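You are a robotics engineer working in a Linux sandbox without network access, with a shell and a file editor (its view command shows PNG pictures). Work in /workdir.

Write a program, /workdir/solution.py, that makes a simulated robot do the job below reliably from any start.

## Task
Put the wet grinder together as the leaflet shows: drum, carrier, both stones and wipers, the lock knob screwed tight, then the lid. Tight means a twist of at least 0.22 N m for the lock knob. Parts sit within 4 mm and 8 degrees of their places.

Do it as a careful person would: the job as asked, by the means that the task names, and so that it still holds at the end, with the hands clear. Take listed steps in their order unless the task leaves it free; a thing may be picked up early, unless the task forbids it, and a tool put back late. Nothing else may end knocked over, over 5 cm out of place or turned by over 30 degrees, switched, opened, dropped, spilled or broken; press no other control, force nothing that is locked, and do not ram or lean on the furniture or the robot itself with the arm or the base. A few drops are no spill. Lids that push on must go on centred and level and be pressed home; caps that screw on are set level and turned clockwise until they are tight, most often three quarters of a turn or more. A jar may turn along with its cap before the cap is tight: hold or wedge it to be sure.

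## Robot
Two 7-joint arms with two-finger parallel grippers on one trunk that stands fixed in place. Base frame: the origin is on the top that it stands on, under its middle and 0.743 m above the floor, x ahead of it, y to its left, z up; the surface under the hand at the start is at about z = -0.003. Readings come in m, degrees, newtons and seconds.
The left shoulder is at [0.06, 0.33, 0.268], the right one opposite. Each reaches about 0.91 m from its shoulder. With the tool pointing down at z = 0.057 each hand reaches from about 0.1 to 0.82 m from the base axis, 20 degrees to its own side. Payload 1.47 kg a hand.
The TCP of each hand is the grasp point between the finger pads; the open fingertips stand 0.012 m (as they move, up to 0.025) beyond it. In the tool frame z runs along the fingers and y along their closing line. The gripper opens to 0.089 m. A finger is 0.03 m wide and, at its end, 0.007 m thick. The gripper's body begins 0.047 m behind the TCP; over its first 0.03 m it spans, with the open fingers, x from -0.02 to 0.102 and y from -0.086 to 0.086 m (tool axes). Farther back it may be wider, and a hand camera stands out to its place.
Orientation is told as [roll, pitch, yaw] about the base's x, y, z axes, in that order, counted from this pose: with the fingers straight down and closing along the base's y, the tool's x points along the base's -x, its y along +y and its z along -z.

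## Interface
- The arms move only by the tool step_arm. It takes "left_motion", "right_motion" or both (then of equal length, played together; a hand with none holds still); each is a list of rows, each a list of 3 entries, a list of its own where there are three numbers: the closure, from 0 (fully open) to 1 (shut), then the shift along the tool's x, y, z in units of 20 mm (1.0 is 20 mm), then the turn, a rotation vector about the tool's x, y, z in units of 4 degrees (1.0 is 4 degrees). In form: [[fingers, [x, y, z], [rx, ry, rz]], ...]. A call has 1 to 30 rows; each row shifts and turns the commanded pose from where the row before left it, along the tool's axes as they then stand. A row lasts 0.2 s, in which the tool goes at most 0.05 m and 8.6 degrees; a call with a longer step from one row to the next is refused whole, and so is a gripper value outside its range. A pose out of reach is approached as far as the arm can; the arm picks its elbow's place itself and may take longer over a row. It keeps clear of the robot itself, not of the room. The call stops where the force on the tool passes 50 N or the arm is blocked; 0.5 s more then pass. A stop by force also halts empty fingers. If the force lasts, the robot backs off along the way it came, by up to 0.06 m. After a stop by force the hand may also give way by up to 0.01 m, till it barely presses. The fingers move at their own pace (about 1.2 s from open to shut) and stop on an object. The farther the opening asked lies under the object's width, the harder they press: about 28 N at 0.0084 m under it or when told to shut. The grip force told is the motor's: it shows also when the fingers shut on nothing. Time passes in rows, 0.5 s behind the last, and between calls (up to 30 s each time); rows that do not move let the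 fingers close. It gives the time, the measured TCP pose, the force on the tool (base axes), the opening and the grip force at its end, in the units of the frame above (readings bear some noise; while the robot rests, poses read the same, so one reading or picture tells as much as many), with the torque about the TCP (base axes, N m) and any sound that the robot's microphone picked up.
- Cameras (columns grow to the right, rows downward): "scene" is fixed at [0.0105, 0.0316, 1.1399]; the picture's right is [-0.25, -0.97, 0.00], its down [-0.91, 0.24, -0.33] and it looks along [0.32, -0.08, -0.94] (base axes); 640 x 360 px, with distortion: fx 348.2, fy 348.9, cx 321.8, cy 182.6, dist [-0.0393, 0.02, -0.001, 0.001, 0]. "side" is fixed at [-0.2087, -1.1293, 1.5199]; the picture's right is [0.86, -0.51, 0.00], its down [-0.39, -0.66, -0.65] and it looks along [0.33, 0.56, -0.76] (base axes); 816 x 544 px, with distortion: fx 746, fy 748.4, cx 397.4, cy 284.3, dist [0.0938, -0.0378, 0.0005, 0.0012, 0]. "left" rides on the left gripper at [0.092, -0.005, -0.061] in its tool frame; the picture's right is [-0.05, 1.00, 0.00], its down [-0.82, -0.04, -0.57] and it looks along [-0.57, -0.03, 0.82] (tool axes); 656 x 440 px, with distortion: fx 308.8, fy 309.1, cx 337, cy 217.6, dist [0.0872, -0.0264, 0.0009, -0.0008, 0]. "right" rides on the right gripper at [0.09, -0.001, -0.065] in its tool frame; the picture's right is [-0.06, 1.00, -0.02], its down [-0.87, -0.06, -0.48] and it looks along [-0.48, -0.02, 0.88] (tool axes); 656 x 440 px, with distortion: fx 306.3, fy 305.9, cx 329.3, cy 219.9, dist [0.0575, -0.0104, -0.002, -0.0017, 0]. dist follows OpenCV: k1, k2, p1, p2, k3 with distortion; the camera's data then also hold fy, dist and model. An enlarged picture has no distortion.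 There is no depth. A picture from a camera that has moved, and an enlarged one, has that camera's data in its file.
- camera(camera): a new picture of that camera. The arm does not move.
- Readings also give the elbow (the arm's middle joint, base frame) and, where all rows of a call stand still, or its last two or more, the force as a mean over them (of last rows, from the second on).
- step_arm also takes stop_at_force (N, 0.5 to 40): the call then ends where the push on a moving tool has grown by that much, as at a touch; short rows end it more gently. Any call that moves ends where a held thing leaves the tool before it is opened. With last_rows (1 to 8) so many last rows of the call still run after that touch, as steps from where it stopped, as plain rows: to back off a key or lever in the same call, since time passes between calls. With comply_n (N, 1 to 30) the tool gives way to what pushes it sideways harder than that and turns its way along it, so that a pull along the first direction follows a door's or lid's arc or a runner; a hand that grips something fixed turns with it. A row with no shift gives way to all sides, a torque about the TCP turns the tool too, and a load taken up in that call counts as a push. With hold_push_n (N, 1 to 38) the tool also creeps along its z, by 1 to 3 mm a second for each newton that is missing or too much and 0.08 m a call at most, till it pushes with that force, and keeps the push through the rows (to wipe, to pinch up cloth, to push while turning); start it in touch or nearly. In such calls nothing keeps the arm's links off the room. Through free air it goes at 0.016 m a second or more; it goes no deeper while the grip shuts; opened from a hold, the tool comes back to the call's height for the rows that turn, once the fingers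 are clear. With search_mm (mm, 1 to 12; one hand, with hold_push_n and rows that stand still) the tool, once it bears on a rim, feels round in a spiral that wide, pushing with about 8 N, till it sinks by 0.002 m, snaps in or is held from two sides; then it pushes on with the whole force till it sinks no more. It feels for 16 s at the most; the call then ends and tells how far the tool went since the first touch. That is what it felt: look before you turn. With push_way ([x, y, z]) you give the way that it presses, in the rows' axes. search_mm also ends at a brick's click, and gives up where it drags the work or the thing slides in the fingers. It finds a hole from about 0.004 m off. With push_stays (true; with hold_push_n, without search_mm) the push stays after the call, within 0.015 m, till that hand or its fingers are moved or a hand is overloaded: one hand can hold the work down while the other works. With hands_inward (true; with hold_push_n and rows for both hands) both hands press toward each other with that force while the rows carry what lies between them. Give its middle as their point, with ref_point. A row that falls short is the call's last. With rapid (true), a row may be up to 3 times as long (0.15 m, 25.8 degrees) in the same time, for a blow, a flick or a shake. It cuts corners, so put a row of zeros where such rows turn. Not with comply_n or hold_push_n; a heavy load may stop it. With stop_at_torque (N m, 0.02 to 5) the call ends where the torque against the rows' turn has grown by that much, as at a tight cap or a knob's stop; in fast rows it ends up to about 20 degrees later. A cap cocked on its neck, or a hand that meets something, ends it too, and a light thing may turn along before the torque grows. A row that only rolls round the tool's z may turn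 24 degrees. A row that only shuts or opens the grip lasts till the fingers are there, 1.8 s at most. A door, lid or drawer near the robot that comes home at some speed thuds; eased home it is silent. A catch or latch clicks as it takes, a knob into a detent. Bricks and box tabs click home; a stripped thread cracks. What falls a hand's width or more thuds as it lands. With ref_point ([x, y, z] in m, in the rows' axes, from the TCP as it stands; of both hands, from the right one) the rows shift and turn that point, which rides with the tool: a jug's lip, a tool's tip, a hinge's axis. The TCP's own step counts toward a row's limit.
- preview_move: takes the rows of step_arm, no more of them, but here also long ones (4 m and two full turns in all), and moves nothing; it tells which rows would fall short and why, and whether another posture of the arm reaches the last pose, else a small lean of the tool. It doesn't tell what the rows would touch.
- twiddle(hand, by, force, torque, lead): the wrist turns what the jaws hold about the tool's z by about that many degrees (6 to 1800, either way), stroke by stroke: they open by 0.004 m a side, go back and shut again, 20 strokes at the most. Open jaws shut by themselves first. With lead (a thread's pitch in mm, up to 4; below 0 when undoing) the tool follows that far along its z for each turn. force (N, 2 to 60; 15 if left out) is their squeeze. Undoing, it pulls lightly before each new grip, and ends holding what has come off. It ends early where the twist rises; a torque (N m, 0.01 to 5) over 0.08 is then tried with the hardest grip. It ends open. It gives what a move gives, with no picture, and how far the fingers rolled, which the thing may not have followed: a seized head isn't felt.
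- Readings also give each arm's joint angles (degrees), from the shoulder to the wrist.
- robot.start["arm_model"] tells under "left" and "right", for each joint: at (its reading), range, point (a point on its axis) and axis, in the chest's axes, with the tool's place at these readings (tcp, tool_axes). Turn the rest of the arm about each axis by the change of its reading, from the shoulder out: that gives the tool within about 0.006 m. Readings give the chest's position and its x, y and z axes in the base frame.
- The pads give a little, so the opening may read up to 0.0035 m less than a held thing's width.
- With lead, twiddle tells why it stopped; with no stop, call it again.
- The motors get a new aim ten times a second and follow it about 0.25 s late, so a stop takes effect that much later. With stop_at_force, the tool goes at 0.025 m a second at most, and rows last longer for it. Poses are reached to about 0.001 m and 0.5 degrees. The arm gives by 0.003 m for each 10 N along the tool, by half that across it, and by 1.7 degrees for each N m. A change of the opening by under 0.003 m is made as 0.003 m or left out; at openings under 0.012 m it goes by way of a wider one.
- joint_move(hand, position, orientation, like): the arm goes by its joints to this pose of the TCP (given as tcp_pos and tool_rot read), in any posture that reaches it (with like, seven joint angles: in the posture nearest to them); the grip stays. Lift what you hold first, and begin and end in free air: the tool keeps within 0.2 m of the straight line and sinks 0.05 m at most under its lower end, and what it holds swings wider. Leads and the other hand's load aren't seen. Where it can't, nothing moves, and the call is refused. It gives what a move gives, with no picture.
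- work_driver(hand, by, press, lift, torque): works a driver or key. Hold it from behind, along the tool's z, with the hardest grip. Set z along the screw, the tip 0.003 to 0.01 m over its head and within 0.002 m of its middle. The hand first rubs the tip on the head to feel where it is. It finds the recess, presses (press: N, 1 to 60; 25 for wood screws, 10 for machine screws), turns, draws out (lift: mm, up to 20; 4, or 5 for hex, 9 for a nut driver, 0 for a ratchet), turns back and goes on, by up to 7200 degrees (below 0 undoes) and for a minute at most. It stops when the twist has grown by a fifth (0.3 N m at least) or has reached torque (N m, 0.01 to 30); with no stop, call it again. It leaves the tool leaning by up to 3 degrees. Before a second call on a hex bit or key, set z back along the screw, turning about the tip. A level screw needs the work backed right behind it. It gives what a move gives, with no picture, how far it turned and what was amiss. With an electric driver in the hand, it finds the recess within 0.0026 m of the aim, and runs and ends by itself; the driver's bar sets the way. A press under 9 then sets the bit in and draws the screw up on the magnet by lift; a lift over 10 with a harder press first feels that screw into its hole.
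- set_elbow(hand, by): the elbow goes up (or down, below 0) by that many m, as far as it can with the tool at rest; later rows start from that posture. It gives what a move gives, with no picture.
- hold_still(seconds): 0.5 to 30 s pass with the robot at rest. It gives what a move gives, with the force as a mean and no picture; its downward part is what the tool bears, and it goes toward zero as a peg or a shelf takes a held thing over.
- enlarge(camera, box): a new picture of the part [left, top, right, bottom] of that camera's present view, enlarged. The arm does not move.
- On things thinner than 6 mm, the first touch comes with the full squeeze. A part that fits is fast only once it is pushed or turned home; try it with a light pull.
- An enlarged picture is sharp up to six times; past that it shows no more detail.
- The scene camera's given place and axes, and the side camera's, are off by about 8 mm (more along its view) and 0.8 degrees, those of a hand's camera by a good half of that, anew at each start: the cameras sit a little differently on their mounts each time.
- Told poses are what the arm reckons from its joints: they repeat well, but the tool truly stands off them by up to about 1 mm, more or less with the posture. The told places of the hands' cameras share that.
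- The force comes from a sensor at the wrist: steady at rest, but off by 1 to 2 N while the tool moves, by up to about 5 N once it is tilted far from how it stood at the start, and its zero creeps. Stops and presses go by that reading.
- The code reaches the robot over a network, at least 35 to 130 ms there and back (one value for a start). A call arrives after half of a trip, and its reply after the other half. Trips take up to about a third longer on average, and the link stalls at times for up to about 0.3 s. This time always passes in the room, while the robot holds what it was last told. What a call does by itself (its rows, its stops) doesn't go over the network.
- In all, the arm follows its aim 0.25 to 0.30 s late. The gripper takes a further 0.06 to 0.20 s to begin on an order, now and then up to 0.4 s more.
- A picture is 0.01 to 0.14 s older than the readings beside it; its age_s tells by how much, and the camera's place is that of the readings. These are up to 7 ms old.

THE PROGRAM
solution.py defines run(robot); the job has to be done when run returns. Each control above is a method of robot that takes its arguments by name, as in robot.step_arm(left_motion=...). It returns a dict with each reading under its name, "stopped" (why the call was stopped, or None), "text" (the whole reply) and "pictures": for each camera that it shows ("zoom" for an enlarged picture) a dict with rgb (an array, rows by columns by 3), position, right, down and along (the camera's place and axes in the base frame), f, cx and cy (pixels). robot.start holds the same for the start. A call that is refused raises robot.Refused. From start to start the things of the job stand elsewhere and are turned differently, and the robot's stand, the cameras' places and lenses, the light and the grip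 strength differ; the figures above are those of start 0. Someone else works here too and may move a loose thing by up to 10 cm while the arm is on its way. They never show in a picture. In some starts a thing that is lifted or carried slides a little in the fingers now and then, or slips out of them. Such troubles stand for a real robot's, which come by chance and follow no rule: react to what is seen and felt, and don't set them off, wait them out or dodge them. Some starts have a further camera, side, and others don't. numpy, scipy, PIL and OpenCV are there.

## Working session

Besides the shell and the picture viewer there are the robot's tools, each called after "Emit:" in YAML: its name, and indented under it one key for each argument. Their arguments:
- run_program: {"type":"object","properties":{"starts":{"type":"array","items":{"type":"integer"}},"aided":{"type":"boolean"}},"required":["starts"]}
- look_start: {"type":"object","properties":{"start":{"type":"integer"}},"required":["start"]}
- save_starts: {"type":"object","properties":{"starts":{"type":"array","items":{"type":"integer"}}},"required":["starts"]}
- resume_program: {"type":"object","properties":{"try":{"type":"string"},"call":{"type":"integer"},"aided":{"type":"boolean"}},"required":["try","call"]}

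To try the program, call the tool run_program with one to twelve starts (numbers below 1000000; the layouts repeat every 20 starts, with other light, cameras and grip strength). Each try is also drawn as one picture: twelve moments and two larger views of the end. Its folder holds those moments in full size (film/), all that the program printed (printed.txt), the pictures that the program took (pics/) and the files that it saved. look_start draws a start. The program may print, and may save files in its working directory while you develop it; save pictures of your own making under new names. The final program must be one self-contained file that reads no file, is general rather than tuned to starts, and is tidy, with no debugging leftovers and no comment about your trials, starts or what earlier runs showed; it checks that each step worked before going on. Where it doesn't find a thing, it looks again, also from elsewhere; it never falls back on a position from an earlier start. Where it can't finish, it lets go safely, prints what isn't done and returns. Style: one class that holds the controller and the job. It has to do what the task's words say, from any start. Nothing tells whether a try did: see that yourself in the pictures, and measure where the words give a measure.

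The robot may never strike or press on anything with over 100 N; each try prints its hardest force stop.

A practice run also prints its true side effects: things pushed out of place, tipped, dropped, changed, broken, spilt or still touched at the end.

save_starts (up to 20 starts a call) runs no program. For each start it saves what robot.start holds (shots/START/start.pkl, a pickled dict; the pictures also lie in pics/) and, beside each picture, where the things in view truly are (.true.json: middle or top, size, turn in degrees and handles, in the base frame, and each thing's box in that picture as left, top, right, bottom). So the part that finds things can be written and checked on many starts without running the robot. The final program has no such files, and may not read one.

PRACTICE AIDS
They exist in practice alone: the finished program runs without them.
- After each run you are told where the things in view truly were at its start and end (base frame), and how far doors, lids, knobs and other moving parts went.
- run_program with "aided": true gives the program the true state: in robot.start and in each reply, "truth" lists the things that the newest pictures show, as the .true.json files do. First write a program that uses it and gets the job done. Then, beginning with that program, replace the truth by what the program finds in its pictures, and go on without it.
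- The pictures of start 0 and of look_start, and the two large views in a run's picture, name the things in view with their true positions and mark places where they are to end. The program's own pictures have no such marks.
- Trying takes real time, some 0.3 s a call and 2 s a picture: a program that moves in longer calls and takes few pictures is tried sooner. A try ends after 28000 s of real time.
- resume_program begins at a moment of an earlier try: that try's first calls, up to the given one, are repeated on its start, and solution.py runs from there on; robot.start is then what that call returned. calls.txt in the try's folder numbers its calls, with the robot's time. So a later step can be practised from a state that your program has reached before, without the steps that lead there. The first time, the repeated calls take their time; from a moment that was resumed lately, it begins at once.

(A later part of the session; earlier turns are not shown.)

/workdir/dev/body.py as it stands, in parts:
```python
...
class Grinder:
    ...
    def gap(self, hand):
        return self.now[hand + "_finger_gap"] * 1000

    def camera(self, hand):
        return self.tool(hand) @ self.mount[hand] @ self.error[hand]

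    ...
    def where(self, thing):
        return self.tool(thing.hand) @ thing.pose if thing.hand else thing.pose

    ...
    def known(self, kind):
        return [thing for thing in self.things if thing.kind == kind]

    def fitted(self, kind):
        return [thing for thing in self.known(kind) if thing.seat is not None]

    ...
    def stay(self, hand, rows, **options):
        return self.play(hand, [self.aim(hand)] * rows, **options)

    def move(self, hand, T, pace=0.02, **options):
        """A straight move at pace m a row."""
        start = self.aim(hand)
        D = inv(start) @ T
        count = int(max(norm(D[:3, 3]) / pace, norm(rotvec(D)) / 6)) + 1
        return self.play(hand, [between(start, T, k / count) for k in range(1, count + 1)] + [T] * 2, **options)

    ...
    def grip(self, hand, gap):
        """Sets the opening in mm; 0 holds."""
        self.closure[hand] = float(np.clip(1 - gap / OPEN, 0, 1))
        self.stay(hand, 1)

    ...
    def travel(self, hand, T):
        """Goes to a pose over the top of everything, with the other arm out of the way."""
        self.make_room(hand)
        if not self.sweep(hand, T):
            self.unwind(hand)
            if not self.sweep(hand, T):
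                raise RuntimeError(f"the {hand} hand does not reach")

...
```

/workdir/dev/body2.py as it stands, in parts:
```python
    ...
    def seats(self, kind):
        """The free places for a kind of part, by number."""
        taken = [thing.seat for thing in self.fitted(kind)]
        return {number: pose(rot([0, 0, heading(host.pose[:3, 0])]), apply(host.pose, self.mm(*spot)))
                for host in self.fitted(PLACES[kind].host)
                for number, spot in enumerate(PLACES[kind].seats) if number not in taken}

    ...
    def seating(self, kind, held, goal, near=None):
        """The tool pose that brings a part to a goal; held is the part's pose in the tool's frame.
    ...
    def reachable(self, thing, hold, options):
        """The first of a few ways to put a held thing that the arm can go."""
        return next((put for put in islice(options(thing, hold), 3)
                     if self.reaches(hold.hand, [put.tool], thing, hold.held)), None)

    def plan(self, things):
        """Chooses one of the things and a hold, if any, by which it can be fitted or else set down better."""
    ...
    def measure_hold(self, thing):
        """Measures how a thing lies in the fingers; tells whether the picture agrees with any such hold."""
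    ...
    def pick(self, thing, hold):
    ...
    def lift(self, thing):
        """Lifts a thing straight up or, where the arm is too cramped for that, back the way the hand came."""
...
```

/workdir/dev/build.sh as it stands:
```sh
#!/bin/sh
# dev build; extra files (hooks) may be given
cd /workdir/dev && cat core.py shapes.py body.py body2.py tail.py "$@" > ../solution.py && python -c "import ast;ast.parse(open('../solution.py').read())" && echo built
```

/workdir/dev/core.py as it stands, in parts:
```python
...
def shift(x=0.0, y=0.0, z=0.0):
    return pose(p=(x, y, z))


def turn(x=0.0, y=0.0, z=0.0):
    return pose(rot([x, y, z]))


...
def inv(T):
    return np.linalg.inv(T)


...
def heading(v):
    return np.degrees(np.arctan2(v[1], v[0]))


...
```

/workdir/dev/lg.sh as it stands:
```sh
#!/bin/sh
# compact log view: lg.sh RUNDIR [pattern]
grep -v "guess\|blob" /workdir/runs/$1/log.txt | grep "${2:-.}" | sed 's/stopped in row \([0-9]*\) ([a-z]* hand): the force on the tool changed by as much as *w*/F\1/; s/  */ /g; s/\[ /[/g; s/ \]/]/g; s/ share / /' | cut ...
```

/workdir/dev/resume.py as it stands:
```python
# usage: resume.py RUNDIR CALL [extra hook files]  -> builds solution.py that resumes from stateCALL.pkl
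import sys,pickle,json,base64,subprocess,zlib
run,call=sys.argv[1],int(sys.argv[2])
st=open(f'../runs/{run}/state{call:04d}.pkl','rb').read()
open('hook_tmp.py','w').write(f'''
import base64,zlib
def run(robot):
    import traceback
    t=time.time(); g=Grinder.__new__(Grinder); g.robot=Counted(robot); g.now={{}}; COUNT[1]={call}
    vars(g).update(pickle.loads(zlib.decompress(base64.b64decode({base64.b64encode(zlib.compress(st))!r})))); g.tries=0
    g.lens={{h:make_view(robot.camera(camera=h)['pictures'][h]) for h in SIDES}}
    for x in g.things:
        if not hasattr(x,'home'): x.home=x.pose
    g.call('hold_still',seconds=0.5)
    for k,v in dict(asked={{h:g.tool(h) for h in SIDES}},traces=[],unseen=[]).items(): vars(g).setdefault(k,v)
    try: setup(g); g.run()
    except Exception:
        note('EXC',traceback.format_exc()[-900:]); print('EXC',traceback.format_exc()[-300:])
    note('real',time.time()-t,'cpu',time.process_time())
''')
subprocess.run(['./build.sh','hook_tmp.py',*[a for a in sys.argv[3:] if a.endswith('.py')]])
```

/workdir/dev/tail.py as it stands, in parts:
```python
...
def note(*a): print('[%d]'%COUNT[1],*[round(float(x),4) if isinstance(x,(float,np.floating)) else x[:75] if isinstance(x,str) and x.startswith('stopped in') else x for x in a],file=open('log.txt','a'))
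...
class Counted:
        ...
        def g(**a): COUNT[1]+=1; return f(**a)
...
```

Emit:
run_program:
  starts: [200,201,202,203,204,205,206,207,208,209,210,211]

```text
start 200: the program ran to its end; ended at 965 s after 379 calls; force stops 0; side effects: none; picture: runs/030_start200/film.png
truly, at the start (base frame, m): wet grinder base middle [0.37, -0.07, 0.086], turned -80.0 degrees; grinder drum middle [0.46, 0.227, 0.05], turned -60.0 degrees; roller carrier middle [0.287, -0.352, 0.037], turned -77.0 degrees; roller stone middle [0.297, 0.224, 0.031], turned -173.0 degrees; roller stone middle [0.305, 0.142, 0.031], turned -168.0 degrees; batter wiper middle [0.283, 0.325, 0.05], turned 93.0 degrees; batter wiper middle [0.275, 0.287, 0.05], turned 102.0 degrees; grinder lid middle [0.531, -0.314, 0.02], turned -95.0 degrees; lock knob middle [0.345, -0.455, 0.008], turned -54.0 degrees; roller holder middle [0.286, 0.233, 0.015], turned -78.0 degrees; wet grinder leaflet middle [0.76, -0.327, 0.122], turned -79.0 degrees
truly, at the end (base frame, m): wet grinder base middle [0.37, -0.07, 0.086], turned -80.0 degrees; grinder drum middle [0.314, -0.08, 0.122], turned -52.0 degrees; roller carrier middle [0.314, -0.08, 0.123], turned -80.0 degrees; roller stone middle [0.322, -0.123, 0.103], turned 100.0 degrees; roller stone middle [0.306, -0.036, 0.103], turned 101.0 degrees; batter wiper middle [0.257, -0.09, 0.125], turned 100.0 degrees; batter wiper middle [0.371, -0.069, 0.125], turned 100.0 degrees; grinder lid middle [0.316, -0.079, 0.192], turned -54.0 degrees; lock knob middle [0.314, -0.08, 0.174], turned 116.0 degrees
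Trying again: the fingers missed the lid
The grinder is assembled.

start 201: the program ran to its end; ended at 846 s after 324 calls; force stops 0; side effects: none; picture: runs/030_start201/film.png
truly, at the start (base frame, m): wet grinder base middle [0.439, 0.082, 0.088], turned -91.0 degrees; grinder drum middle [0.487, 0.317, 0.048], turned -107.0 degrees; roller carrier middle [0.279, -0.202, 0.034], turned -85.0 degrees; roller stone middle [0.209, 0.309, 0.027], turned 178.0 degrees; roller stone middle [0.207, 0.219, 0.027], turned 178.0 degrees; batter wiper middle [0.213, 0.434, 0.048], turned -92.0 degrees; batter wiper middle [0.212, 0.381, 0.048], turned 88.0 degrees; grinder lid middle [0.484, -0.262, 0.015], turned -104.0 degrees; lock knob middle [0.261, -0.321, 0.002], turned -104.0 degrees; roller holder middle [0.21, 0.321, 0.01], turned -92.0 degrees
truly, at the end (base frame, m): wet grinder base middle [0.439, 0.082, 0.088], turned -91.0 degrees; grinder drum middle [0.378, 0.083, 0.127], turned -108.0 degrees; roller carrier middle [0.377, 0.083, 0.128], turned -90.0 degrees; roller stone middle [0.377, 0.13, 0.106], turned 89.0 degrees; roller stone middle [0.378, 0.035, 0.107], turned -90.0 degrees; batter wiper middle [0.314, 0.082, 0.131], turned -90.0 degrees; batter wiper middle [0.441, 0.084, 0.131], turned 90.0 degrees; grinder lid middle [0.379, 0.084, 0.204], turned -132.0 degrees; lock knob middle [0.377, 0.083, 0.184], turned 172.0 degrees; roller holder middle [0.21, 0.321, 0.01], turned -92.0 degrees
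The grinder is assembled.

start 202: the program ran to its end; ended at 850 s after 351 calls; force stops 0; side effects: none; picture: runs/030_start202/film.png
truly, at the start (base frame, m): wet grinder base middle [0.356, 0.013, 0.086], turned -74.0 degrees; grinder drum middle [0.468, 0.276, 0.049], turned -53.0 degrees; roller carrier middle [0.26, -0.244, 0.035], turned -76.0 degrees; roller stone middle [0.261, 0.285, 0.029], turned 10.0 degrees; roller stone middle [0.28, 0.202, 0.029], turned -168.0 degrees; batter wiper middle [0.227, 0.418, 0.048], turned 89.0 degrees; batter wiper middle [0.246, 0.353, 0.048], turned -76.0 degrees; grinder lid middle [0.508, -0.357, 0.017], turned -95.0 degrees; lock knob middle [0.252, -0.39, 0.004], turned -87.0 degrees; roller holder middle [0.259, 0.296, 0.012], turned -78.0 degrees
truly, at the end (base frame, m): wet grinder base middle [0.356, 0.013, 0.086], turned -74.0 degrees; grinder drum middle [0.298, -0.005, 0.124], turned -141.0 degrees; roller carrier middle [0.298, -0.004, 0.125], turned -73.0 degrees; roller stone middle [0.284, 0.041, 0.104], turned -73.0 degrees; roller stone middle [0.312, -0.05, 0.104], turned 107.0 degrees; batter wiper middle [0.356, 0.015, 0.128], turned 107.0 degrees; batter wiper middle [0.24, -0.021, 0.128], turned -73.0 degrees; grinder lid middle [0.299, -0.006, 0.198], turned -50.0 degrees; lock knob middle [0.299, -0.004, 0.179], turned -90.0 degrees
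Trying again: the lid did not go home
The grinder is assembled.

start 203: the program ran to its end; ended at 1357 s after 493 calls; force stops 0; side effects: none; picture: runs/030_start203/film.png
truly, at the start (base frame, m): wet grinder base middle [0.42, 0.089, 0.091], turned -98.0 degrees; grinder drum middle [0.532, 0.357, 0.052], turned -111.0 degrees; roller carrier middle [0.204, -0.152, 0.038], turned -84.0 degrees; roller stone middle [0.341, 0.409, 0.032], turned 169.0 degrees; roller stone middle [0.324, 0.323, 0.032], turned 169.0 degrees; batter wiper middle [0.349, 0.514, 0.052], turned 88.0 degrees; batter wiper middle [0.355, 0.479, 0.052], turned 79.0 degrees; grinder lid middle [0.444, -0.285, 0.02], turned -103.0 degrees; lock knob middle [0.219, -0.295, 0.007], turned -102.0 degrees; wet grinder leaflet middle [0.668, -0.283, 0.132], turned -99.0 degrees; roller holder middle [0.343, 0.421, 0.015], turned -101.0 degrees
truly, at the end (base frame, m): wet grinder base middle [0.42, 0.089, 0.091], turned -98.0 degrees; grinder drum middle [0.359, 0.097, 0.13], turned 120.0 degrees; roller carrier middle [0.359, 0.098, 0.131], turned 83.0 degrees; roller stone middle [0.365, 0.144, 0.11], turned 82.0 degrees; roller stone middle [0.354, 0.05, 0.11], turned 83.0 degrees; batter wiper middle [0.297, 0.106, 0.134], turned -97.0 degrees; batter wiper middle [0.422, 0.09, 0.134], turned 83.0 degrees; grinder lid middle [0.36, 0.098, 0.205], turned -20.0 degrees; lock knob middle [0.359, 0.098, 0.186], turned 89.0 degrees; roller holder middle [0.342, 0.416, 0.015], turned -101.0 degrees
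Trying again: stopped in row 8 (left hand): the held thing left the tool; the commanded pose is now the measured one
Trying again: the wiper is no longer where it was
The grinder is assembled.

start 204: the program ran to its end; ended at 916 s after 349 calls; force stops 0; side effects: none; picture: runs/030_start204/film.png
truly, at the start (base frame, m): wet grinder base middle [0.394, 0.071, 0.09], turned -113.0 degrees; grinder drum middle [0.549, 0.268, 0.05], turned -81.0 degrees; roller carrier middle [0.198, -0.15, 0.035], turned -86.0 degrees; roller stone middle [0.379, 0.358, 0.028], turned 145.0 degrees; roller stone middle [0.327, 0.284, 0.028], turned 145.0 degrees; batter wiper middle [0.453, 0.463, 0.049], turned 55.0 degrees; batter wiper middle [0.419, 0.438, 0.049], turned 58.0 degrees; grinder lid middle [0.403, -0.244, 0.016], turned -101.0 degrees; lock knob middle [0.218, -0.292, 0.003], turned -112.0 degrees; roller holder middle [0.386, 0.369, 0.011], turned -125.0 degrees; wet grinder leaflet middle [0.648, -0.344, 0.115], turned -102.0 degrees
truly, at the end (base frame, m): wet grinder base middle [0.394, 0.071, 0.09], turned -113.0 degrees; grinder drum middle [0.334, 0.095, 0.13], turned 149.0 degrees; roller carrier middle [0.335, 0.096, 0.131], turned 67.0 degrees; roller stone middle [0.353, 0.14, 0.109], turned 67.0 degrees; roller stone middle [0.315, 0.048, 0.109], turned 67.0 degrees; batter wiper middle [0.395, 0.071, 0.134], turned 67.0 degrees; batter wiper middle [0.275, 0.121, 0.134], turned 68.0 degrees; grinder lid middle [0.335, 0.095, 0.208], turned -57.0 degrees; lock knob middle [0.335, 0.096, 0.188], turned -51.0 degrees
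Trying again: the fingers missed the lid
The grinder is assembled.

start 205: the program ran to its end; ended at 831 s after 332 calls; force stops 0; side effects: none; picture: runs/030_start205/film.png
truly, at the start (base frame, m): wet grinder base middle [0.442, 0.048, 0.088], turned -65.0 degrees; grinder drum middle [0.387, 0.36, 0.05], turned -61.0 degrees; roller carrier middle [0.322, -0.233, 0.037], turned -65.0 degrees; roller stone middle [0.204, 0.249, 0.031], turned -168.0 degrees; roller stone middle [0.229, 0.167, 0.031], turned -172.0 degrees; batter wiper middle [0.18, 0.365, 0.05], turned 102.0 degrees; batter wiper middle [0.185, 0.333, 0.05], turned 89.0 degrees; grinder lid middle [0.522, -0.202, 0.019], turned -86.0 degrees; lock knob middle [0.411, -0.334, 0.007], turned -72.0 degrees; roller holder middle [0.202, 0.26, 0.015], turned -78.0 degrees
truly, at the end (base frame, m): wet grinder base middle [0.442, 0.048, 0.088], turned -65.0 degrees; grinder drum middle [0.388, 0.023, 0.125], turned -133.0 degrees; roller carrier middle [0.389, 0.023, 0.126], turned -65.0 degrees; roller stone middle [0.368, 0.066, 0.106], turned 115.0 degrees; roller stone middle [0.408, -0.02, 0.106], turned 115.0 degrees; batter wiper middle [0.443, 0.048, 0.129], turned -64.0 degrees; batter wiper middle [0.334, -0.003, 0.129], turned -66.0 degrees; grinder lid middle [0.39, 0.023, 0.198], turned -149.0 degrees; lock knob middle [0.388, 0.023, 0.179], turned -102.0 degrees
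The grinder is assembled.

start 206: the program ran to its end; ended at 902 s after 358 calls; force stops 1, the hardest at 50 N; side effects: none; picture: runs/030_start206/film.png
truly, at the start (base frame, m): wet grinder base middle [0.405, 0.02, 0.084], turned -99.0 degrees; grinder drum middle [0.515, 0.226, 0.048], turned -100.0 degrees; roller carrier middle [0.253, -0.214, 0.035], turned -98.0 degrees; roller stone middle [0.303, 0.275, 0.028], turned 171.0 degrees; roller stone middle [0.29, 0.194, 0.028], turned 171.0 degrees; batter wiper middle [0.321, 0.391, 0.047], turned 81.0 degrees; batter wiper middle [0.313, 0.342, 0.047], turned 81.0 degrees; grinder lid middle [0.359, -0.442, 0.017], turned -99.0 degrees; lock knob middle [0.185, -0.34, 0.005], turned -85.0 degrees; roller holder middle [0.305, 0.287, 0.012], turned -99.0 degrees
truly, at the end (base frame, m): wet grinder base middle [0.405, 0.02, 0.084], turned -99.0 degrees; grinder drum middle [0.347, 0.029, 0.121], turned -61.0 degrees; roller carrier middle [0.347, 0.029, 0.122], turned -100.0 degrees; roller stone middle [0.355, 0.072, 0.102], turned 80.0 degrees; roller stone middle [0.339, -0.018, 0.102], turned 80.0 degrees; batter wiper middle [0.289, 0.039, 0.124], turned 80.0 degrees; batter wiper middle [0.405, 0.019, 0.124], turned 80.0 degrees; grinder lid middle [0.347, 0.031, 0.192], turned 9.0 degrees; lock knob middle [0.347, 0.029, 0.174], turned 160.0 degrees
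The grinder is assembled.

start 207: the program ran to its end; ended at 1551 s after 600 calls; force stops 0; side effects: none; picture: runs/030_start207/film.png
truly, at the start (base frame, m): wet grinder base middle [0.424, -0.251, 0.093], turned -92.0 degrees; grinder drum middle [0.425, 0.011, 0.052], turned -101.0 degrees; roller carrier middle [0.39, -0.489, 0.038], turned -61.0 degrees; roller stone middle [0.178, 0.037, 0.031], turned -169.0 degrees; roller stone middle [0.195, -0.053, 0.032], turned -172.0 degrees; batter wiper middle [0.141, 0.14, 0.052], turned 103.0 degrees; batter wiper middle [0.164, 0.11, 0.052], turned -82.0 degrees; grinder lid middle [0.582, -0.545, 0.019], turned -82.0 degrees; lock knob middle [0.386, -0.665, 0.005], turned -73.0 degrees; roller holder middle [0.176, 0.049, 0.013], turned -79.0 degrees; wet grinder leaflet middle [0.812, -0.544, 0.124], turned -75.0 degrees
truly, at the end (base frame, m): wet grinder base middle [0.424, -0.251, 0.093], turned -92.0 degrees; grinder drum middle [0.36, -0.25, 0.133], turned -39.0 degrees; roller carrier middle [0.361, -0.25, 0.134], turned -92.0 degrees; roller stone middle [0.359, -0.302, 0.112], turned -92.0 degrees; roller stone middle [0.362, -0.199, 0.112], turned -92.0 degrees; batter wiper middle [0.296, -0.247, 0.137], turned 88.0 degrees; batter wiper middle [0.425, -0.253, 0.137], turned -93.0 degrees; grinder lid middle [0.361, -0.249, 0.211], turned -118.0 degrees; lock knob middle [0.361, -0.249, 0.192], turned -9.0 degrees
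Trying again: the fingers missed the wiper
Trying again: the fingers missed the wiper
Trying again: the wiper is no longer where it was
Trying again: stopped in row 17 (right hand): the held thing left the tool; the commanded pose is now the measured one
Trying again: the fingers missed the knob
Trying again: the fingers missed the lid
The grinder is assembled.

start 208: the program ran to its end; ended at 1083 s after 424 calls; force stops 0; side effects: none; picture: runs/030_start208/film.png
truly, at the start (base frame, m): wet grinder base middle [0.497, -0.218, 0.088], turned -72.0 degrees; grinder drum middle [0.492, 0.061, 0.049], turned -74.0 degrees; roller carrier middle [0.374, -0.542, 0.035], turned -74.0 degrees; roller stone middle [0.21, 0.031, 0.028], turned -166.0 degrees; roller stone middle [0.231, -0.055, 0.028], turned -166.0 degrees; batter wiper middle [0.161, 0.162, 0.048], turned 100.0 degrees; batter wiper middle [0.167, 0.112, 0.048], turned 120.0 degrees; grinder lid middle [0.588, -0.538, 0.016], turned -66.0 degrees; lock knob middle [0.461, -0.655, 0.003], turned -55.0 degrees; roller holder middle [0.207, 0.043, 0.011], turned -76.0 degrees
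truly, at the end (base frame, m): wet grinder base middle [0.497, -0.218, 0.088], turned -72.0 degrees; grinder drum middle [0.437, -0.237, 0.128], turned 131.0 degrees; roller carrier middle [0.438, -0.237, 0.129], turned -70.0 degrees; roller stone middle [0.422, -0.191, 0.107], turned -70.0 degrees; roller stone middle [0.455, -0.282, 0.107], turned 110.0 degrees; batter wiper middle [0.378, -0.259, 0.132], turned -70.0 degrees; batter wiper middle [0.497, -0.215, 0.132], turned 110.0 degrees; grinder lid middle [0.439, -0.237, 0.205], turned 101.0 degrees; lock knob middle [0.438, -0.237, 0.185], turned -170.0 degrees
Trying again: the drum is no longer where it was
The grinder is assembled.

start 209: the program ran to its end; ended at 854 s after 317 calls; force stops 0; side effects: none; picture: runs/030_start209/film.png
truly, at the start (base frame, m): wet grinder base middle [0.363, 0.052, 0.092], turned -115.0 degrees; grinder drum middle [0.55, 0.273, 0.051], turned -93.0 degrees; roller carrier middle [0.223, -0.173, 0.037], turned -104.0 degrees; roller stone middle [0.317, 0.364, 0.03], turned -174.0 degrees; roller stone middle [0.327, 0.273, 0.03], turned -174.0 degrees; batter wiper middle [0.289, 0.507, 0.051], turned 99.0 degrees; batter wiper middle [0.29, 0.459, 0.051], turned 94.0 degrees; grinder lid middle [0.402, -0.285, 0.017], turned -106.0 degrees; lock knob middle [0.207, -0.327, 0.004], turned -73.0 degrees; roller holder middle [0.316, 0.377, 0.012], turned -84.0 degrees; wet grinder leaflet middle [0.619, -0.406, 0.129], turned -106.0 degrees
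truly, at the end (base frame, m): wet grinder base middle [0.363, 0.052, 0.092], turned -115.0 degrees; grinder drum middle [0.306, 0.078, 0.133], turned 115.0 degrees; roller carrier middle [0.305, 0.079, 0.134], turned 65.0 degrees; roller stone middle [0.283, 0.031, 0.111], turned 65.0 degrees; roller stone middle [0.327, 0.125, 0.111], turned 65.0 degrees; batter wiper middle [0.246, 0.107, 0.136], turned 65.0 degrees; batter wiper middle [0.364, 0.052, 0.136], turned 65.0 degrees; grinder lid middle [0.307, 0.079, 0.211], turned -72.0 degrees; lock knob middle [0.305, 0.079, 0.192], turned -104.0 degrees; roller holder middle [0.315, 0.377, 0.012], turned -84.0 degrees
The grinder is assembled.

start 210: the program ran to its end; ended at 871 s after 327 calls; force stops 0; side effects: none; picture: runs/030_start210/film.png
truly, at the start (base frame, m): wet grinder base middle [0.396, -0.164, 0.088], turned -114.0 degrees; grinder drum middle [0.469, 0.164, 0.052], turned -133.0 degrees; roller carrier middle [0.282, -0.417, 0.038], turned -85.0 degrees; roller stone middle [0.172, 0.147, 0.032], turned 172.0 degrees; roller stone middle [0.16, 0.065, 0.032], turned 172.0 degrees; batter wiper middle [0.188, 0.264, 0.051], turned 82.0 degrees; batter wiper middle [0.181, 0.232, 0.051], turned 71.0 degrees; grinder lid middle [0.472, -0.409, 0.021], turned -92.0 degrees; lock knob middle [0.262, -0.584, 0.009], turned -90.0 degrees; wet grinder leaflet middle [0.71, -0.446, 0.132], turned -89.0 degrees; roller holder middle [0.173, 0.159, 0.016], turned -98.0 degrees
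truly, at the end (base frame, m): wet grinder base middle [0.396, -0.164, 0.088], turned -114.0 degrees; grinder drum middle [0.343, -0.142, 0.126], turned -128.0 degrees; roller carrier middle [0.342, -0.14, 0.127], turned -112.0 degrees; roller stone middle [0.326, -0.181, 0.106], turned 68.0 degrees; roller stone middle [0.359, -0.095, 0.106], turned -112.0 degrees; batter wiper middle [0.397, -0.162, 0.129], turned 69.0 degrees; batter wiper middle [0.287, -0.119, 0.129], turned 68.0 degrees; grinder lid middle [0.343, -0.141, 0.197], turned -84.0 degrees; lock knob middle [0.342, -0.141, 0.179], turned 148.0 degrees
The grinder is assembled.

start 211: the program ran to its end; ended at 975 s after 398 calls; force stops 0; side effects: none; picture: runs/030_start211/film.png
truly, at the start (base frame, m): wet grinder base middle [0.43, 0.012, 0.095], turned -90.0 degrees; grinder drum middle [0.539, 0.278, 0.056], turned -90.0 degrees; roller carrier middle [0.269, -0.214, 0.042], turned -91.0 degrees; roller stone middle [0.383, 0.288, 0.036], turned 179.0 degrees; roller stone middle [0.382, 0.2, 0.036], turned 179.0 degrees; batter wiper middle [0.4, 0.396, 0.056], turned 73.0 degrees; batter wiper middle [0.385, 0.36, 0.056], turned 89.0 degrees; grinder lid middle [0.425, -0.357, 0.024], turned -93.0 degrees; lock knob middle [0.186, -0.332, 0.011], turned -89.0 degrees; roller holder middle [0.384, 0.3, 0.019], turned -91.0 degrees; wet grinder leaflet middle [0.655, -0.402, 0.135], turned -103.0 degrees
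truly, at the end (base frame, m): wet grinder base middle [0.43, 0.012, 0.095], turned -90.0 degrees; grinder drum middle [0.369, 0.012, 0.134], turned -33.0 degrees; roller carrier middle [0.368, 0.013, 0.135], turned -90.0 degrees; roller stone middle [0.367, -0.038, 0.114], turned -90.0 degrees; roller stone middle [0.367, 0.063, 0.114], turned 90.0 degrees; batter wiper middle [0.431, 0.013, 0.138], turned 90.0 degrees; batter wiper middle [0.305, 0.012, 0.138], turned 90.0 degrees; grinder lid middle [0.37, 0.013, 0.21], turned -65.0 degrees; lock knob middle [0.368, 0.012, 0.191], turned 87.0 degrees
Trying again: the stone cannot be fitted as it is held
Trying again: the fingers missed the lid
The grinder is assembled.
```

```bash
cd /workdir/dev; for r in 200 202 204 211; do echo $r; ./lg.sh 030_start$r "" 120 | sed -n '/install lid/,$p' | grep -v "plan\|lifted\|real"; done; ./lg.sh 030_start206 "" 150 | grep -B6 -A4 STOP
```

```text
200
[307] == install lid try 1 cpu 47
[312] v044 measure lid 0.91 [-0.42 0.04 -0.59 0.1 -0.05 0.05]
[316] grip 0.0 22.7024 22.4 [0.7, -0.3, 0.1]
[318] MISHAP the fingers missed the lid
[325] v045 rejected lid 0.19 [462.86 -260.42 53.4 43.5 9.63]
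[332] v046 rejected lid 0.30 [314.44 -82.05 152.11 1.02 -0.63]
[355] v047 found lid 0.79 [455.15 -256.65 -2.73 0.12 0.24]
[355] == install lid try 2 cpu 55
[360] v048 measure lid 0.88 [-0.29 0.32 -0.67 0.06 -0.18 0.12]
[364] grip 22.1 22.7024 27.8 [1.1, -0.4, 0.1]
[365] v049 hold lid 0.88 [-0.22 0.02 0.25 -0.06 0.03 -0.]
[369] v050 hold lid 0.88 [0.16 0.19 -0.08 -0.07 -0.01 0.]
[370] v051 measure drum 0.51 [-0.14 -0.57 0.12 -0.06 0. -0.01]
[372] lowered lid 0.0 None [0.28 -0.46 -1.36] [0.9, -0.7, 2.8] [0.15, 0.21, -0.08]
[373] pressed [1.58 -0.4 -2.46] [-2.3, -4.4, 14.0]
[378] v052 measure lid 0.88 [1.05 0.52 -0.73 0.2 -0.15 0.19]
202
[295] == install lid try 1 cpu 45
[300] v042 measure lid 0.78 [0.45 0.15 -0.53 0.03 -0.11 -0.06]
[304] grip 23.3 23.8403 28.4 [-0.2, -0.9, 0.0]
[305] v043 hold lid 0.87 [-0.08 0.16 0.57 0.13 -0.01 -0.]
[309] v044 hold lid 0.80 [-0.01 -0.08 0.16 0.02 -0. -0.]
[310] v045 measure drum 0.48 [-0.88 -1.33 -0. -0.07 0.06 0.]
[312] lowered lid 0.0 None [-0.42 -0.4 -1.19] [-1.6, -2.4, 2.6] [0.06, -0.14, 0.06]
[313] pressed [-0.42 -0.4 -1.19] [-5.1, -6.7, 14.4]
[318] v046 measure lid 0.32 [0.32 -1.71 -3.15 -0.74 -0.38 -0.03]
[318] MISHAP the lid did not go home
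[325] v047 found lid 0.81 [297.62 -10.55 178.52 2.24 -0.46]
[325] == install lid try 2 cpu 47
[331] v048 measure lid 0.81 [0.56 0.76 -0.47 0.06 0.12 0.68]
[336] grip 23.3 23.8403 27.8 [0.7, 0.9, 0.1]
[337] v049 hold lid 0.79 [-0.12 -0.3 0.42 0.15 0.36 0.02]
[341] v050 hold lid 0.89 [0.24 0.06 0.45 0.19 0.26 0.]
[342] v051 measure drum 0.52 [-0.44 -0.46 0.61 -0.03 0.05 0.01]
[344] lowered lid 0.0 F15[-0.13 -0.77 -0.5] [0.5, 0.4, 0.0] [-0.21, 0.1, 0.02]
[345] pressed [-0.18 -1.83 -0.6] [-4.2, 4.5, 15.1]
[350] v052 measure lid 0.85 [0.75 -0.96 -0.46 -0.19 -0.08 0.03]
204
[304] == install lid try 1 cpu 48
[310] v044 measure lid 0.92 [-0.01 0.02 -0.6 -0.06 -0.13 0.05]
[314] grip 0.0 25.2792 21.6 [-0.7, -0.3, 0.1]
[316] MISHAP the fingers missed the lid
[324] v045 found lid 0.89 [349.82 -231.28 -9.87 0.12 -0.08]
[324] == install lid try 2 cpu 50
[329] v046 measure lid 0.91 [-0.53 0.04 -0.47 0.01 -0.09 0.05]
[333] grip 23.9 25.2792 27.8 [-1.2, -0.6, 0.9]
[334] v047 hold lid 0.82 [-0.2 -0.15 0.29 -0.01 0.03 -0.01]
[338] v048 hold lid 0.87 [-0.37 0.15 -0.24 -0.07 -0.04 -0.01]
[339] v049 measure drum 0.46 [1.2 -0.68 0.43 -0.04 0.01 0.]
[341] lowered lid 0.0 None [0.81 0.41 -0.76] [-0.7, -0.9, 3.3] [0.05, -0.11, -0.05]
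[342] pressed [1.42 0.74 -3.86] [-3.7, -3.6, 13.2]
[347] v050 measure lid 0.89 [-0.09 -0.74 -0.95 0.16 -0.12 0.15]
211
[324] == install lid try 1 cpu 49
[329] v047 measure lid 0.92 [-0.13 -0.33 -0.51 -0.03 -0.26 0.42]
[333] grip 0.0 24.5114 18.5 [0.0, 0.7, 0.0]
[335] MISHAP the fingers missed the lid
[342] v048 rejected lid 0.25 [340.72 -355.66 96.25 100.93 93.81]
[351] v049 rejected lid 0.42 [363.77 2.67 148.29 24.35 -2.76]
[372] v050 found lid 0.89 [354.13 -368.8 -0.58 0.14 1.82]
[372] == install lid try 2 cpu 57
[378] v051 measure lid 0.91 [-0.42 -0.22 -0.75 -0.03 -0.24 0.5]
[382] grip 23.9 24.5114 28.5 [-0.3, 0.4, 0.4]
[383] v052 hold lid 0.90 [-0.17 0.33 0.35 -0.09 -0.08 -0.04]
[387] v053 hold lid 0.76 [0.11 0.26 -0.33 0.04 0.16 -0.02]
[388] v054 measure drum 0.63 [0.44 0.32 0.71 -0.01 0.04 0.]
[390] lowered lid 0.0 F15[0.66 -0.02 -1.11] [-0.2, 0.6, 0.7] [-0.03, -0.11, 0.04]
[391] pressed [1.17 0.09 -1.11] [-5.2, -5.2, 14.6]
[396] v055 measure lid 0.88 [0.68 0.64 -0.97 0.13 -0.21 0.2]
[337] v046 measure lid 0.96 [-0.42 0.43 -0.97 -0.02 -0.09 0.73]
[341] grip 22.0 23.0572 27.8 [-0.4, -0.4, 0.4]
[342] v047 hold lid 0.93 [-0.1 0.35 0.43 -0.06 0.01 0.02]
[343] lifted 22.0 [0.3, -0.5, -0.8] None
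[347] v048 hold lid 0.90 [0.15 -0.14 0.03 0.09 0.02 0.01]
[348] v049 measure drum 0.51 [-0.65 -0.31 -0.02 -0.04 0.13 0.]
[350] STOP in row 15 (right hand): the force on the tool passed its limit at 50 N (the readings are from after the stop); the commanded pose is
[350] lowered lid 0.0 stopped in row 15 (right hand): the force on the tool passed its limit at 5 [1.66 1.41 -1.44] [0.3, -0.3, -0.7] [0.05, 0.02, -0.
[351] pressed [1.79 -0.17 -2.24] [-3.4, -5.1, 14.8]
[356] v050 measure lid 0.94 [-0.53 1.62 -0.91 0.18 0.12 -0.43]
[358] real 955.3083 cpu 51.6903
```

```bash
cd /workdir/dev
sed -n 309,319p ../runs/030_start202/calls.txt; cat > ../solution.py <<'E'
import numpy as np
def run(robot):
    def tr(tag,r):
        t={x['name']:x for x in robot.camera(camera='right')['truth']}
        l,d=t['grinder lid'],t['grinder drum']
        print(tag,r.get('time'),r['right_tcp_pos'],r['right_contact_force'],r['right_finger_gap'],l['centre'],l['foot_top_z'],d['centre'],d['foot_top_z'])
    def st(rows,**k): return robot.step_arm(right_motion=rows,**k)
    print(robot.start['text'][:300]); tr('start',robot.start)
    c=1-39.84/88.8
    tr('open',st([[c,[0,0,0],[0,0,0]]]))
    tr('up',st([[c,[0,0,-.22],[0,0,0]]]*9))
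E
```

```text
309 766.9 s enlarge
310 767.1 s enlarge
311 768.4 s step_arm
312 771.9 s step_arm
313 774.1 s step_arm
314 776.3 s step_arm
315 779.1 s step_arm
316 780.4 s step_arm
317 782.2 s step_arm
318 782.2 s enlarge
319 782.4 s preview_move
```

Emit:
resume_program:
  try: "030_start202"
  call: 313
  aided: true

```text
start 202: the program ran to its end; ended at 779 s after 5 calls; force stops 0; side effects: none; picture: runs/031_start202/film.png
truly, at the start (base frame, m): wet grinder base middle [0.356, 0.013, 0.086], turned -74.0 degrees; grinder drum middle [0.468, 0.276, 0.049], turned -53.0 degrees; roller carrier middle [0.26, -0.244, 0.035], turned -76.0 degrees; roller stone middle [0.261, 0.285, 0.029], turned 10.0 degrees; roller stone middle [0.28, 0.202, 0.029], turned -168.0 degrees; batter wiper middle [0.227, 0.418, 0.048], turned 89.0 degrees; batter wiper middle [0.246, 0.353, 0.048], turned -76.0 degrees; grinder lid middle [0.508, -0.357, 0.017], turned -95.0 degrees; lock knob middle [0.252, -0.39, 0.004], turned -87.0 degrees; roller holder middle [0.259, 0.296, 0.012], turned -78.0 degrees
truly, at the end (base frame, m): wet grinder base middle [0.356, 0.013, 0.086], turned -74.0 degrees; grinder drum middle [0.298, -0.005, 0.124], turned -141.0 degrees; roller carrier middle [0.298, -0.004, 0.125], turned -73.0 degrees; roller stone middle [0.284, 0.041, 0.104], turned -73.0 degrees; roller stone middle [0.312, -0.05, 0.104], turned 107.0 degrees; batter wiper middle [0.356, 0.015, 0.128], turned 107.0 degrees; batter wiper middle [0.24, -0.021, 0.128], turned -73.0 degrees; grinder lid middle [0.298, -0.009, 0.201], turned -95.0 degrees; lock knob middle [0.299, -0.004, 0.179], turned -90.0 degrees; roller holder middle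 [0.259, 0.296, 0.012], turned -78.0 degrees
time: 774.1
left_tcp_pos: [0.2273, 0.5288, 0.4015]
left_tool_rot: [0.1, 0.2, 170.0]
left_contact_force: [0.5, 0.7, -0.4]
left_mean force: [0.53, 0.76, -0.38]
left_moment: [-0.1, 0.06, 0.0]
left_finger_gap: 0.0888
left_gripper_force: 0.2
left_joint angles: [-18.3, -42.8, -17.7, 121.7, -11.9, 99.4, -4
start 774.1 [0.2984, -0.0049, 0.2326] [-5.1, -6.7, 14.4] 0.0233 [0.299, -0.004, 0.198] [0.174, 0.222] [0.298, -0.005, 0.124] [0.069, 0.18]
open 776.8 [0.2989, -0.0045, 0.2335] [0.0, -0.8, -0.2] 0.0401 [0.298, -0.009, 0.201] [0.172, 0.231] [0.298, -0.005, 0.124] [0.069, 0.18]
up 779.2 [0.2979, -0.005, 0.2649] [-0.5, -0.8, -0.6] 0.0401 [0.298, -0.009, 0.201] [0.172, 0.231] [0.298, -0.005, 0.124] [0.069, 0.18]
```

```bash
cd /workdir/dev; cat > exp_head.py <<'E'
import numpy as np
def run(robot):
    def tr(tag,r):
        t={x['name']:x for x in robot.camera(camera='right')['truth']}
        l,d=t['grinder lid'],t['grinder drum']
        print(tag,r.get('time'),r['right_tcp_pos'],r['right_tool_rot'],r['right_contact_force'],r['right_finger_gap'],l['centre'],l['foot_top_z'],r['stopped'])
    def st(rows,**k): return robot.step_arm(right_motion=rows,**k)
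    Z=[0,0,0]; c=1-39.84/88.8
E
(cat exp_head.py; cat <<'E'
    tr('start',robot.start)
    tr('still',robot.hold_still(seconds=1))
    tr('rows',st([[1,Z,Z]]*3))
    for k in range(5):
        tr('open',st([[c,Z,Z]]))
        tr('shut',st([[1,Z,Z]]))
        tr('press',st([[1,Z,Z]]*8,hold_push_n=15))
E
) > ../solution.py
```

```text
(no output)
```

Emit:
resume_program:
  try: "030_start202"
  call: 313
  aided: true

```text
start 202: the program ran to its end; ended at 803 s after 35 calls; force stops 1, the hardest at 50 N; side effects: wg lid is still touched; picture: runs/032_start202/film.png
truly, at the start (base frame, m): wet grinder base middle [0.356, 0.013, 0.086], turned -74.0 degrees; grinder drum middle [0.468, 0.276, 0.049], turned -53.0 degrees; roller carrier middle [0.26, -0.244, 0.035], turned -76.0 degrees; roller stone middle [0.261, 0.285, 0.029], turned 10.0 degrees; roller stone middle [0.28, 0.202, 0.029], turned -168.0 degrees; batter wiper middle [0.227, 0.418, 0.048], turned 89.0 degrees; batter wiper middle [0.246, 0.353, 0.048], turned -76.0 degrees; grinder lid middle [0.508, -0.357, 0.017], turned -95.0 degrees; lock knob middle [0.252, -0.39, 0.004], turned -87.0 degrees; roller holder middle [0.259, 0.296, 0.012], turned -78.0 degrees
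truly, at the end (base frame, m): wet grinder base middle [0.356, 0.013, 0.086], turned -74.0 degrees; grinder drum middle [0.299, -0.003, 0.124], turned -142.0 degrees; grinder lid middle [0.3, -0.002, 0.198], turned -79.0 degrees; roller holder middle [0.259, 0.296, 0.012], turned -78.0 degrees
start 774.1 [0.2984, -0.0049, 0.2326] [0.1, -0.1, -103.8] [-5.1, -6.7, 14.4] 0.0233 [0.299, -0.004, 0.198] [0.174, 0.222] None
still 775.7 [0.2984, -0.0049, 0.2326] [0.1, -0.1, -103.8] [-5.1, -6.7, 14.2] 0.0233 [0.299, -0.004, 0.198] [0.174, 0.222] None
rows 776.9 [0.2984, -0.0049, 0.2326] [0.1, -0.1, -103.8] [-5.0, -6.7, 14.0] 0.0233 [0.299, -0.004, 0.198] [0.174, 0.222] None
open 778.5 [0.2983, -0.0049, 0.2325] [0.0, -0.1, -103.9] [-0.5, -0.6, -0.4] 0.0401 [0.299, -0.004, 0.198] [0.174, 0.222] None
shut 780.0 [0.2983, -0.0049, 0.2325] [0.0, -0.1, -103.9] [-0.7, -1.0, 0.5] 0.0233 [0.298, -0.004, 0.198] [0.174, 0.222] None
press 782.2 [0.2983, -0.0048, 0.2325] [0.1, -0.1, -103.8] [-5.8, -7.3, 16.0] 0.0233 [0.298, -0.004, 0.198] [0.174, 0.222] None
open 784.0 [0.2982, -0.005, 0.2324] [0.1, -0.1, -103.9] [-0.4, -0.5, -0.3] 0.0401 [0.298, -0.004, 0.198] [0.174, 0.222] None
shut 785.5 [0.2982, -0.0049, 0.2325] [0.1, -0.1, -103.9] [-0.3, -0.8, 0.3] 0.0233 [0.298, -0.004, 0.198] [0.174, 0.222] None
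press 787.7 [0.2982, -0.0049, 0.2325] [0.1, -0.1, -103.9] [-5.9, -7.4, 15.8] 0.0233 [0.298, -0.004, 0.198] [0.174, 0.222] None
open 789.3 [0.2981, -0.0051, 0.2324] [0.1, -0.1, -103.9] [-0.6, -0.5, 0.0] 0.0401 [0.298, -0.004, 0.198] [0.174, 0.222] None
shut 790.7 [0.2981, -0.0051, 0.2324] [0.1, -0.1, -103.9] [-0.2, -0.3, 0.0] 0.0233 [0.298, -0.004, 0.198] [0.174, 0.222] None
press 792.9 [0.2982, -0.005, 0.2324] [0.1, -0.1, -103.9] [-5.3, -6.2, 13.8] 0.0233 [0.298, -0.004, 0.198] [0.174, 0.222] None
open 794.6 [0.2981, -0.0052, 0.2324] [0.1, -0.1, -103.9] [-0.2, -0.7, -0.1] 0.0401 [0.298, -0.004, 0.198] [0.174, 0.222] None
shut 795.9 [0.2996, -0.0049, 0.2325] [0.1, 0.0, -103.8] [-1.5, -1.1, -1.0] 0.0233 [0.3, -0.004, 0.201] [0.174, 0.229] stopped in row 1 (right hand): the force on the tool passed its limit at 50 N (the readings are from after the stop); the commanded pose is now the measured one
press 798.1 [0.2996, -0.0037, 0.2287] [0.2, 0.2, -103.8] [-7.1, -6.2, 14.7] 0.0233 [0.3, -0.002, 0.198] [0.174, 0.222] None
open 799.8 [0.2996, -0.0036, 0.2287] [0.2, 0.1, -103.9] [-0.9, -0.8, -0.1] 0.0401 [0.3, -0.002, 0.198] [0.174, 0.222] None
shut 801.2 [0.2995, -0.0037, 0.2287] [0.2, 0.1, -103.9] [-0.7, -0.9, -0.2] 0.0233 [0.3, -0.003, 0.198] [0.174, 0.222] None
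press 803.4 [0.2995, -0.0036, 0.2286] [0.2, 0.2, -103.9] [-5.2, -6.6, 13.6] 0.0233 [0.3, -0.002, 0.198] [0.174, 0.222] None
```

```bash
cd /workdir/dev; cat > hook_exp.py <<'E'
def setup(g):
    lid,hold=g.plan(g.known('lid')); h=hold.hand; g.pick(lid,hold); g.lift(lid)
    put=g.reachable(lid,hold,g.puts); g.travel(h,shift(z=.022)@put.tool)
    def tr():
        t={x['name']:np.array(x['centre'])*1000 for x in g.robot.camera(camera=h)['truth']}
        return t['grinder lid']-t['grinder drum']
    drum=g.fitted('drum')[0]; rng=np.random.default_rng(1)
    def big(s): return 'SPIKE' if s and 'limit' in s else 'f' if s else '-'
    g.measure_hold(lid); goal=g.seats('lid')[0]; T0=g.seating('lid',lid.pose,goal,put.tool)
    for n in range(120):
        mode='ABC'[n%3]; off=rng.normal(0,.7,2)
        T=shift(*off/1000)@T0@turn(z=rng.uniform(-20,20))
        def E(): return (g.where(lid)-goal)[:3,3]*1000
        g.move(h,shift(z=.014)@T); s2=None
        s1=g.move(h,shift(z=.0015 if mode=='B' else -.003)@T,.002,stop_at_force=6 if mode=='A' else 3); e=E()
        if mode=='A': s2=g.stay(h,8,hold_push_n=15)
        g.grip(h,hold.width+16); t=tr()
        g.move(h,shift(*t[:2]/1000*(t[2]>82.5),(t[2]-82.4)/1000)@T0@turn(z=-heading((inv(T)@T0)[:3,0])))
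        g.closure[h]=1; s3=g.stay(h,1)
        if s3: g.stay(h,1)
        s4=g.move(h,shift(z=.014)@T,.005)
        note('X',mode,big(s1),big(s2),'POP' if t[2]>82.5 else 'ok',big(s3),big(s4),t,e,g.gap(h))
        if g.gap(h)<10: break
    raise SystemError
E
python resume.py 017_start132 317 hook_exp.py
```

```text
built
```

Emit:
resume_program:
  try: "017_start132"
  call: 317
  aided: true

```text
start 132: the program ran to its end; ended at 2148 s after 898 calls; force stops 1, the hardest at 50 N; side effects: wg lid is still touched; picture: runs/033_start132/film.png
truly, at the start (base frame, m): wet grinder base middle [0.364, -0.136, 0.094], turned -80.0 degrees; grinder drum middle [0.391, 0.154, 0.052], turned -93.0 degrees; roller carrier middle [0.252, -0.433, 0.037], turned -84.0 degrees; roller stone middle [0.097, 0.085, 0.031], turned -179.0 degrees; roller stone middle [0.112, -0.008, 0.031], turned 6.0 degrees; batter wiper middle [0.099, 0.232, 0.052], turned 100.0 degrees; batter wiper middle [0.099, 0.162, 0.052], turned 94.0 degrees; grinder lid middle [0.464, -0.475, 0.017], turned -76.0 degrees; lock knob middle [0.326, -0.574, 0.003], turned -85.0 degrees; roller holder middle [0.104, 0.098, 0.012], turned -86.0 degrees
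truly, at the end (base frame, m): wet grinder base middle [0.364, -0.136, 0.094], turned -80.0 degrees; grinder drum middle [0.298, -0.147, 0.136], turned -120.0 degrees; roller carrier middle [0.299, -0.147, 0.137], turned -83.0 degrees; roller stone middle [0.306, -0.198, 0.114], turned -83.0 degrees; roller stone middle [0.293, -0.096, 0.114], turned 97.0 degrees; batter wiper middle [0.232, -0.156, 0.14], turned -83.0 degrees; batter wiper middle [0.366, -0.138, 0.14], turned -83.0 degrees; grinder lid middle [0.299, -0.147, 0.232], turned -74.0 degrees; lock knob middle [0.299, -0.147, 0.196], turned 159.0 degrees; roller holder middle [0.104, 0.098, 0.012], turned -86.0 degrees
EXC Traceback (most recent call last):
  File "solution.py", line 1586, in run
    try: setup(g); g.run()
         ~~~~~^^^
  File "solution.py", line 1613, in setup
    raise SystemError
SystemError
```

```bash
cd /workdir/dev; grep " X " ../runs/033_start132/log.txt | awk '{print $3,$4,$5,$6,$7,$8}' | sort | uniq -c; ./lg.sh 033_start132 "POP\|SPIKE"
```

```text
      1 A - - POP - -
     36 A - - ok - -
      3 A f - ok - -
     40 B - - ok - -
      6 C - - ok - -
     33 C f - ok - -
      1 C f - ok SPIKE -
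[604] X A - - POP - - [4. 6. 84.] [-0.97 1.24 -1.89] 24.7
[773] X C f - ok SPIKE - [1. -1. 81.] [-0.51 -1.02 -2.09] 25.2
```

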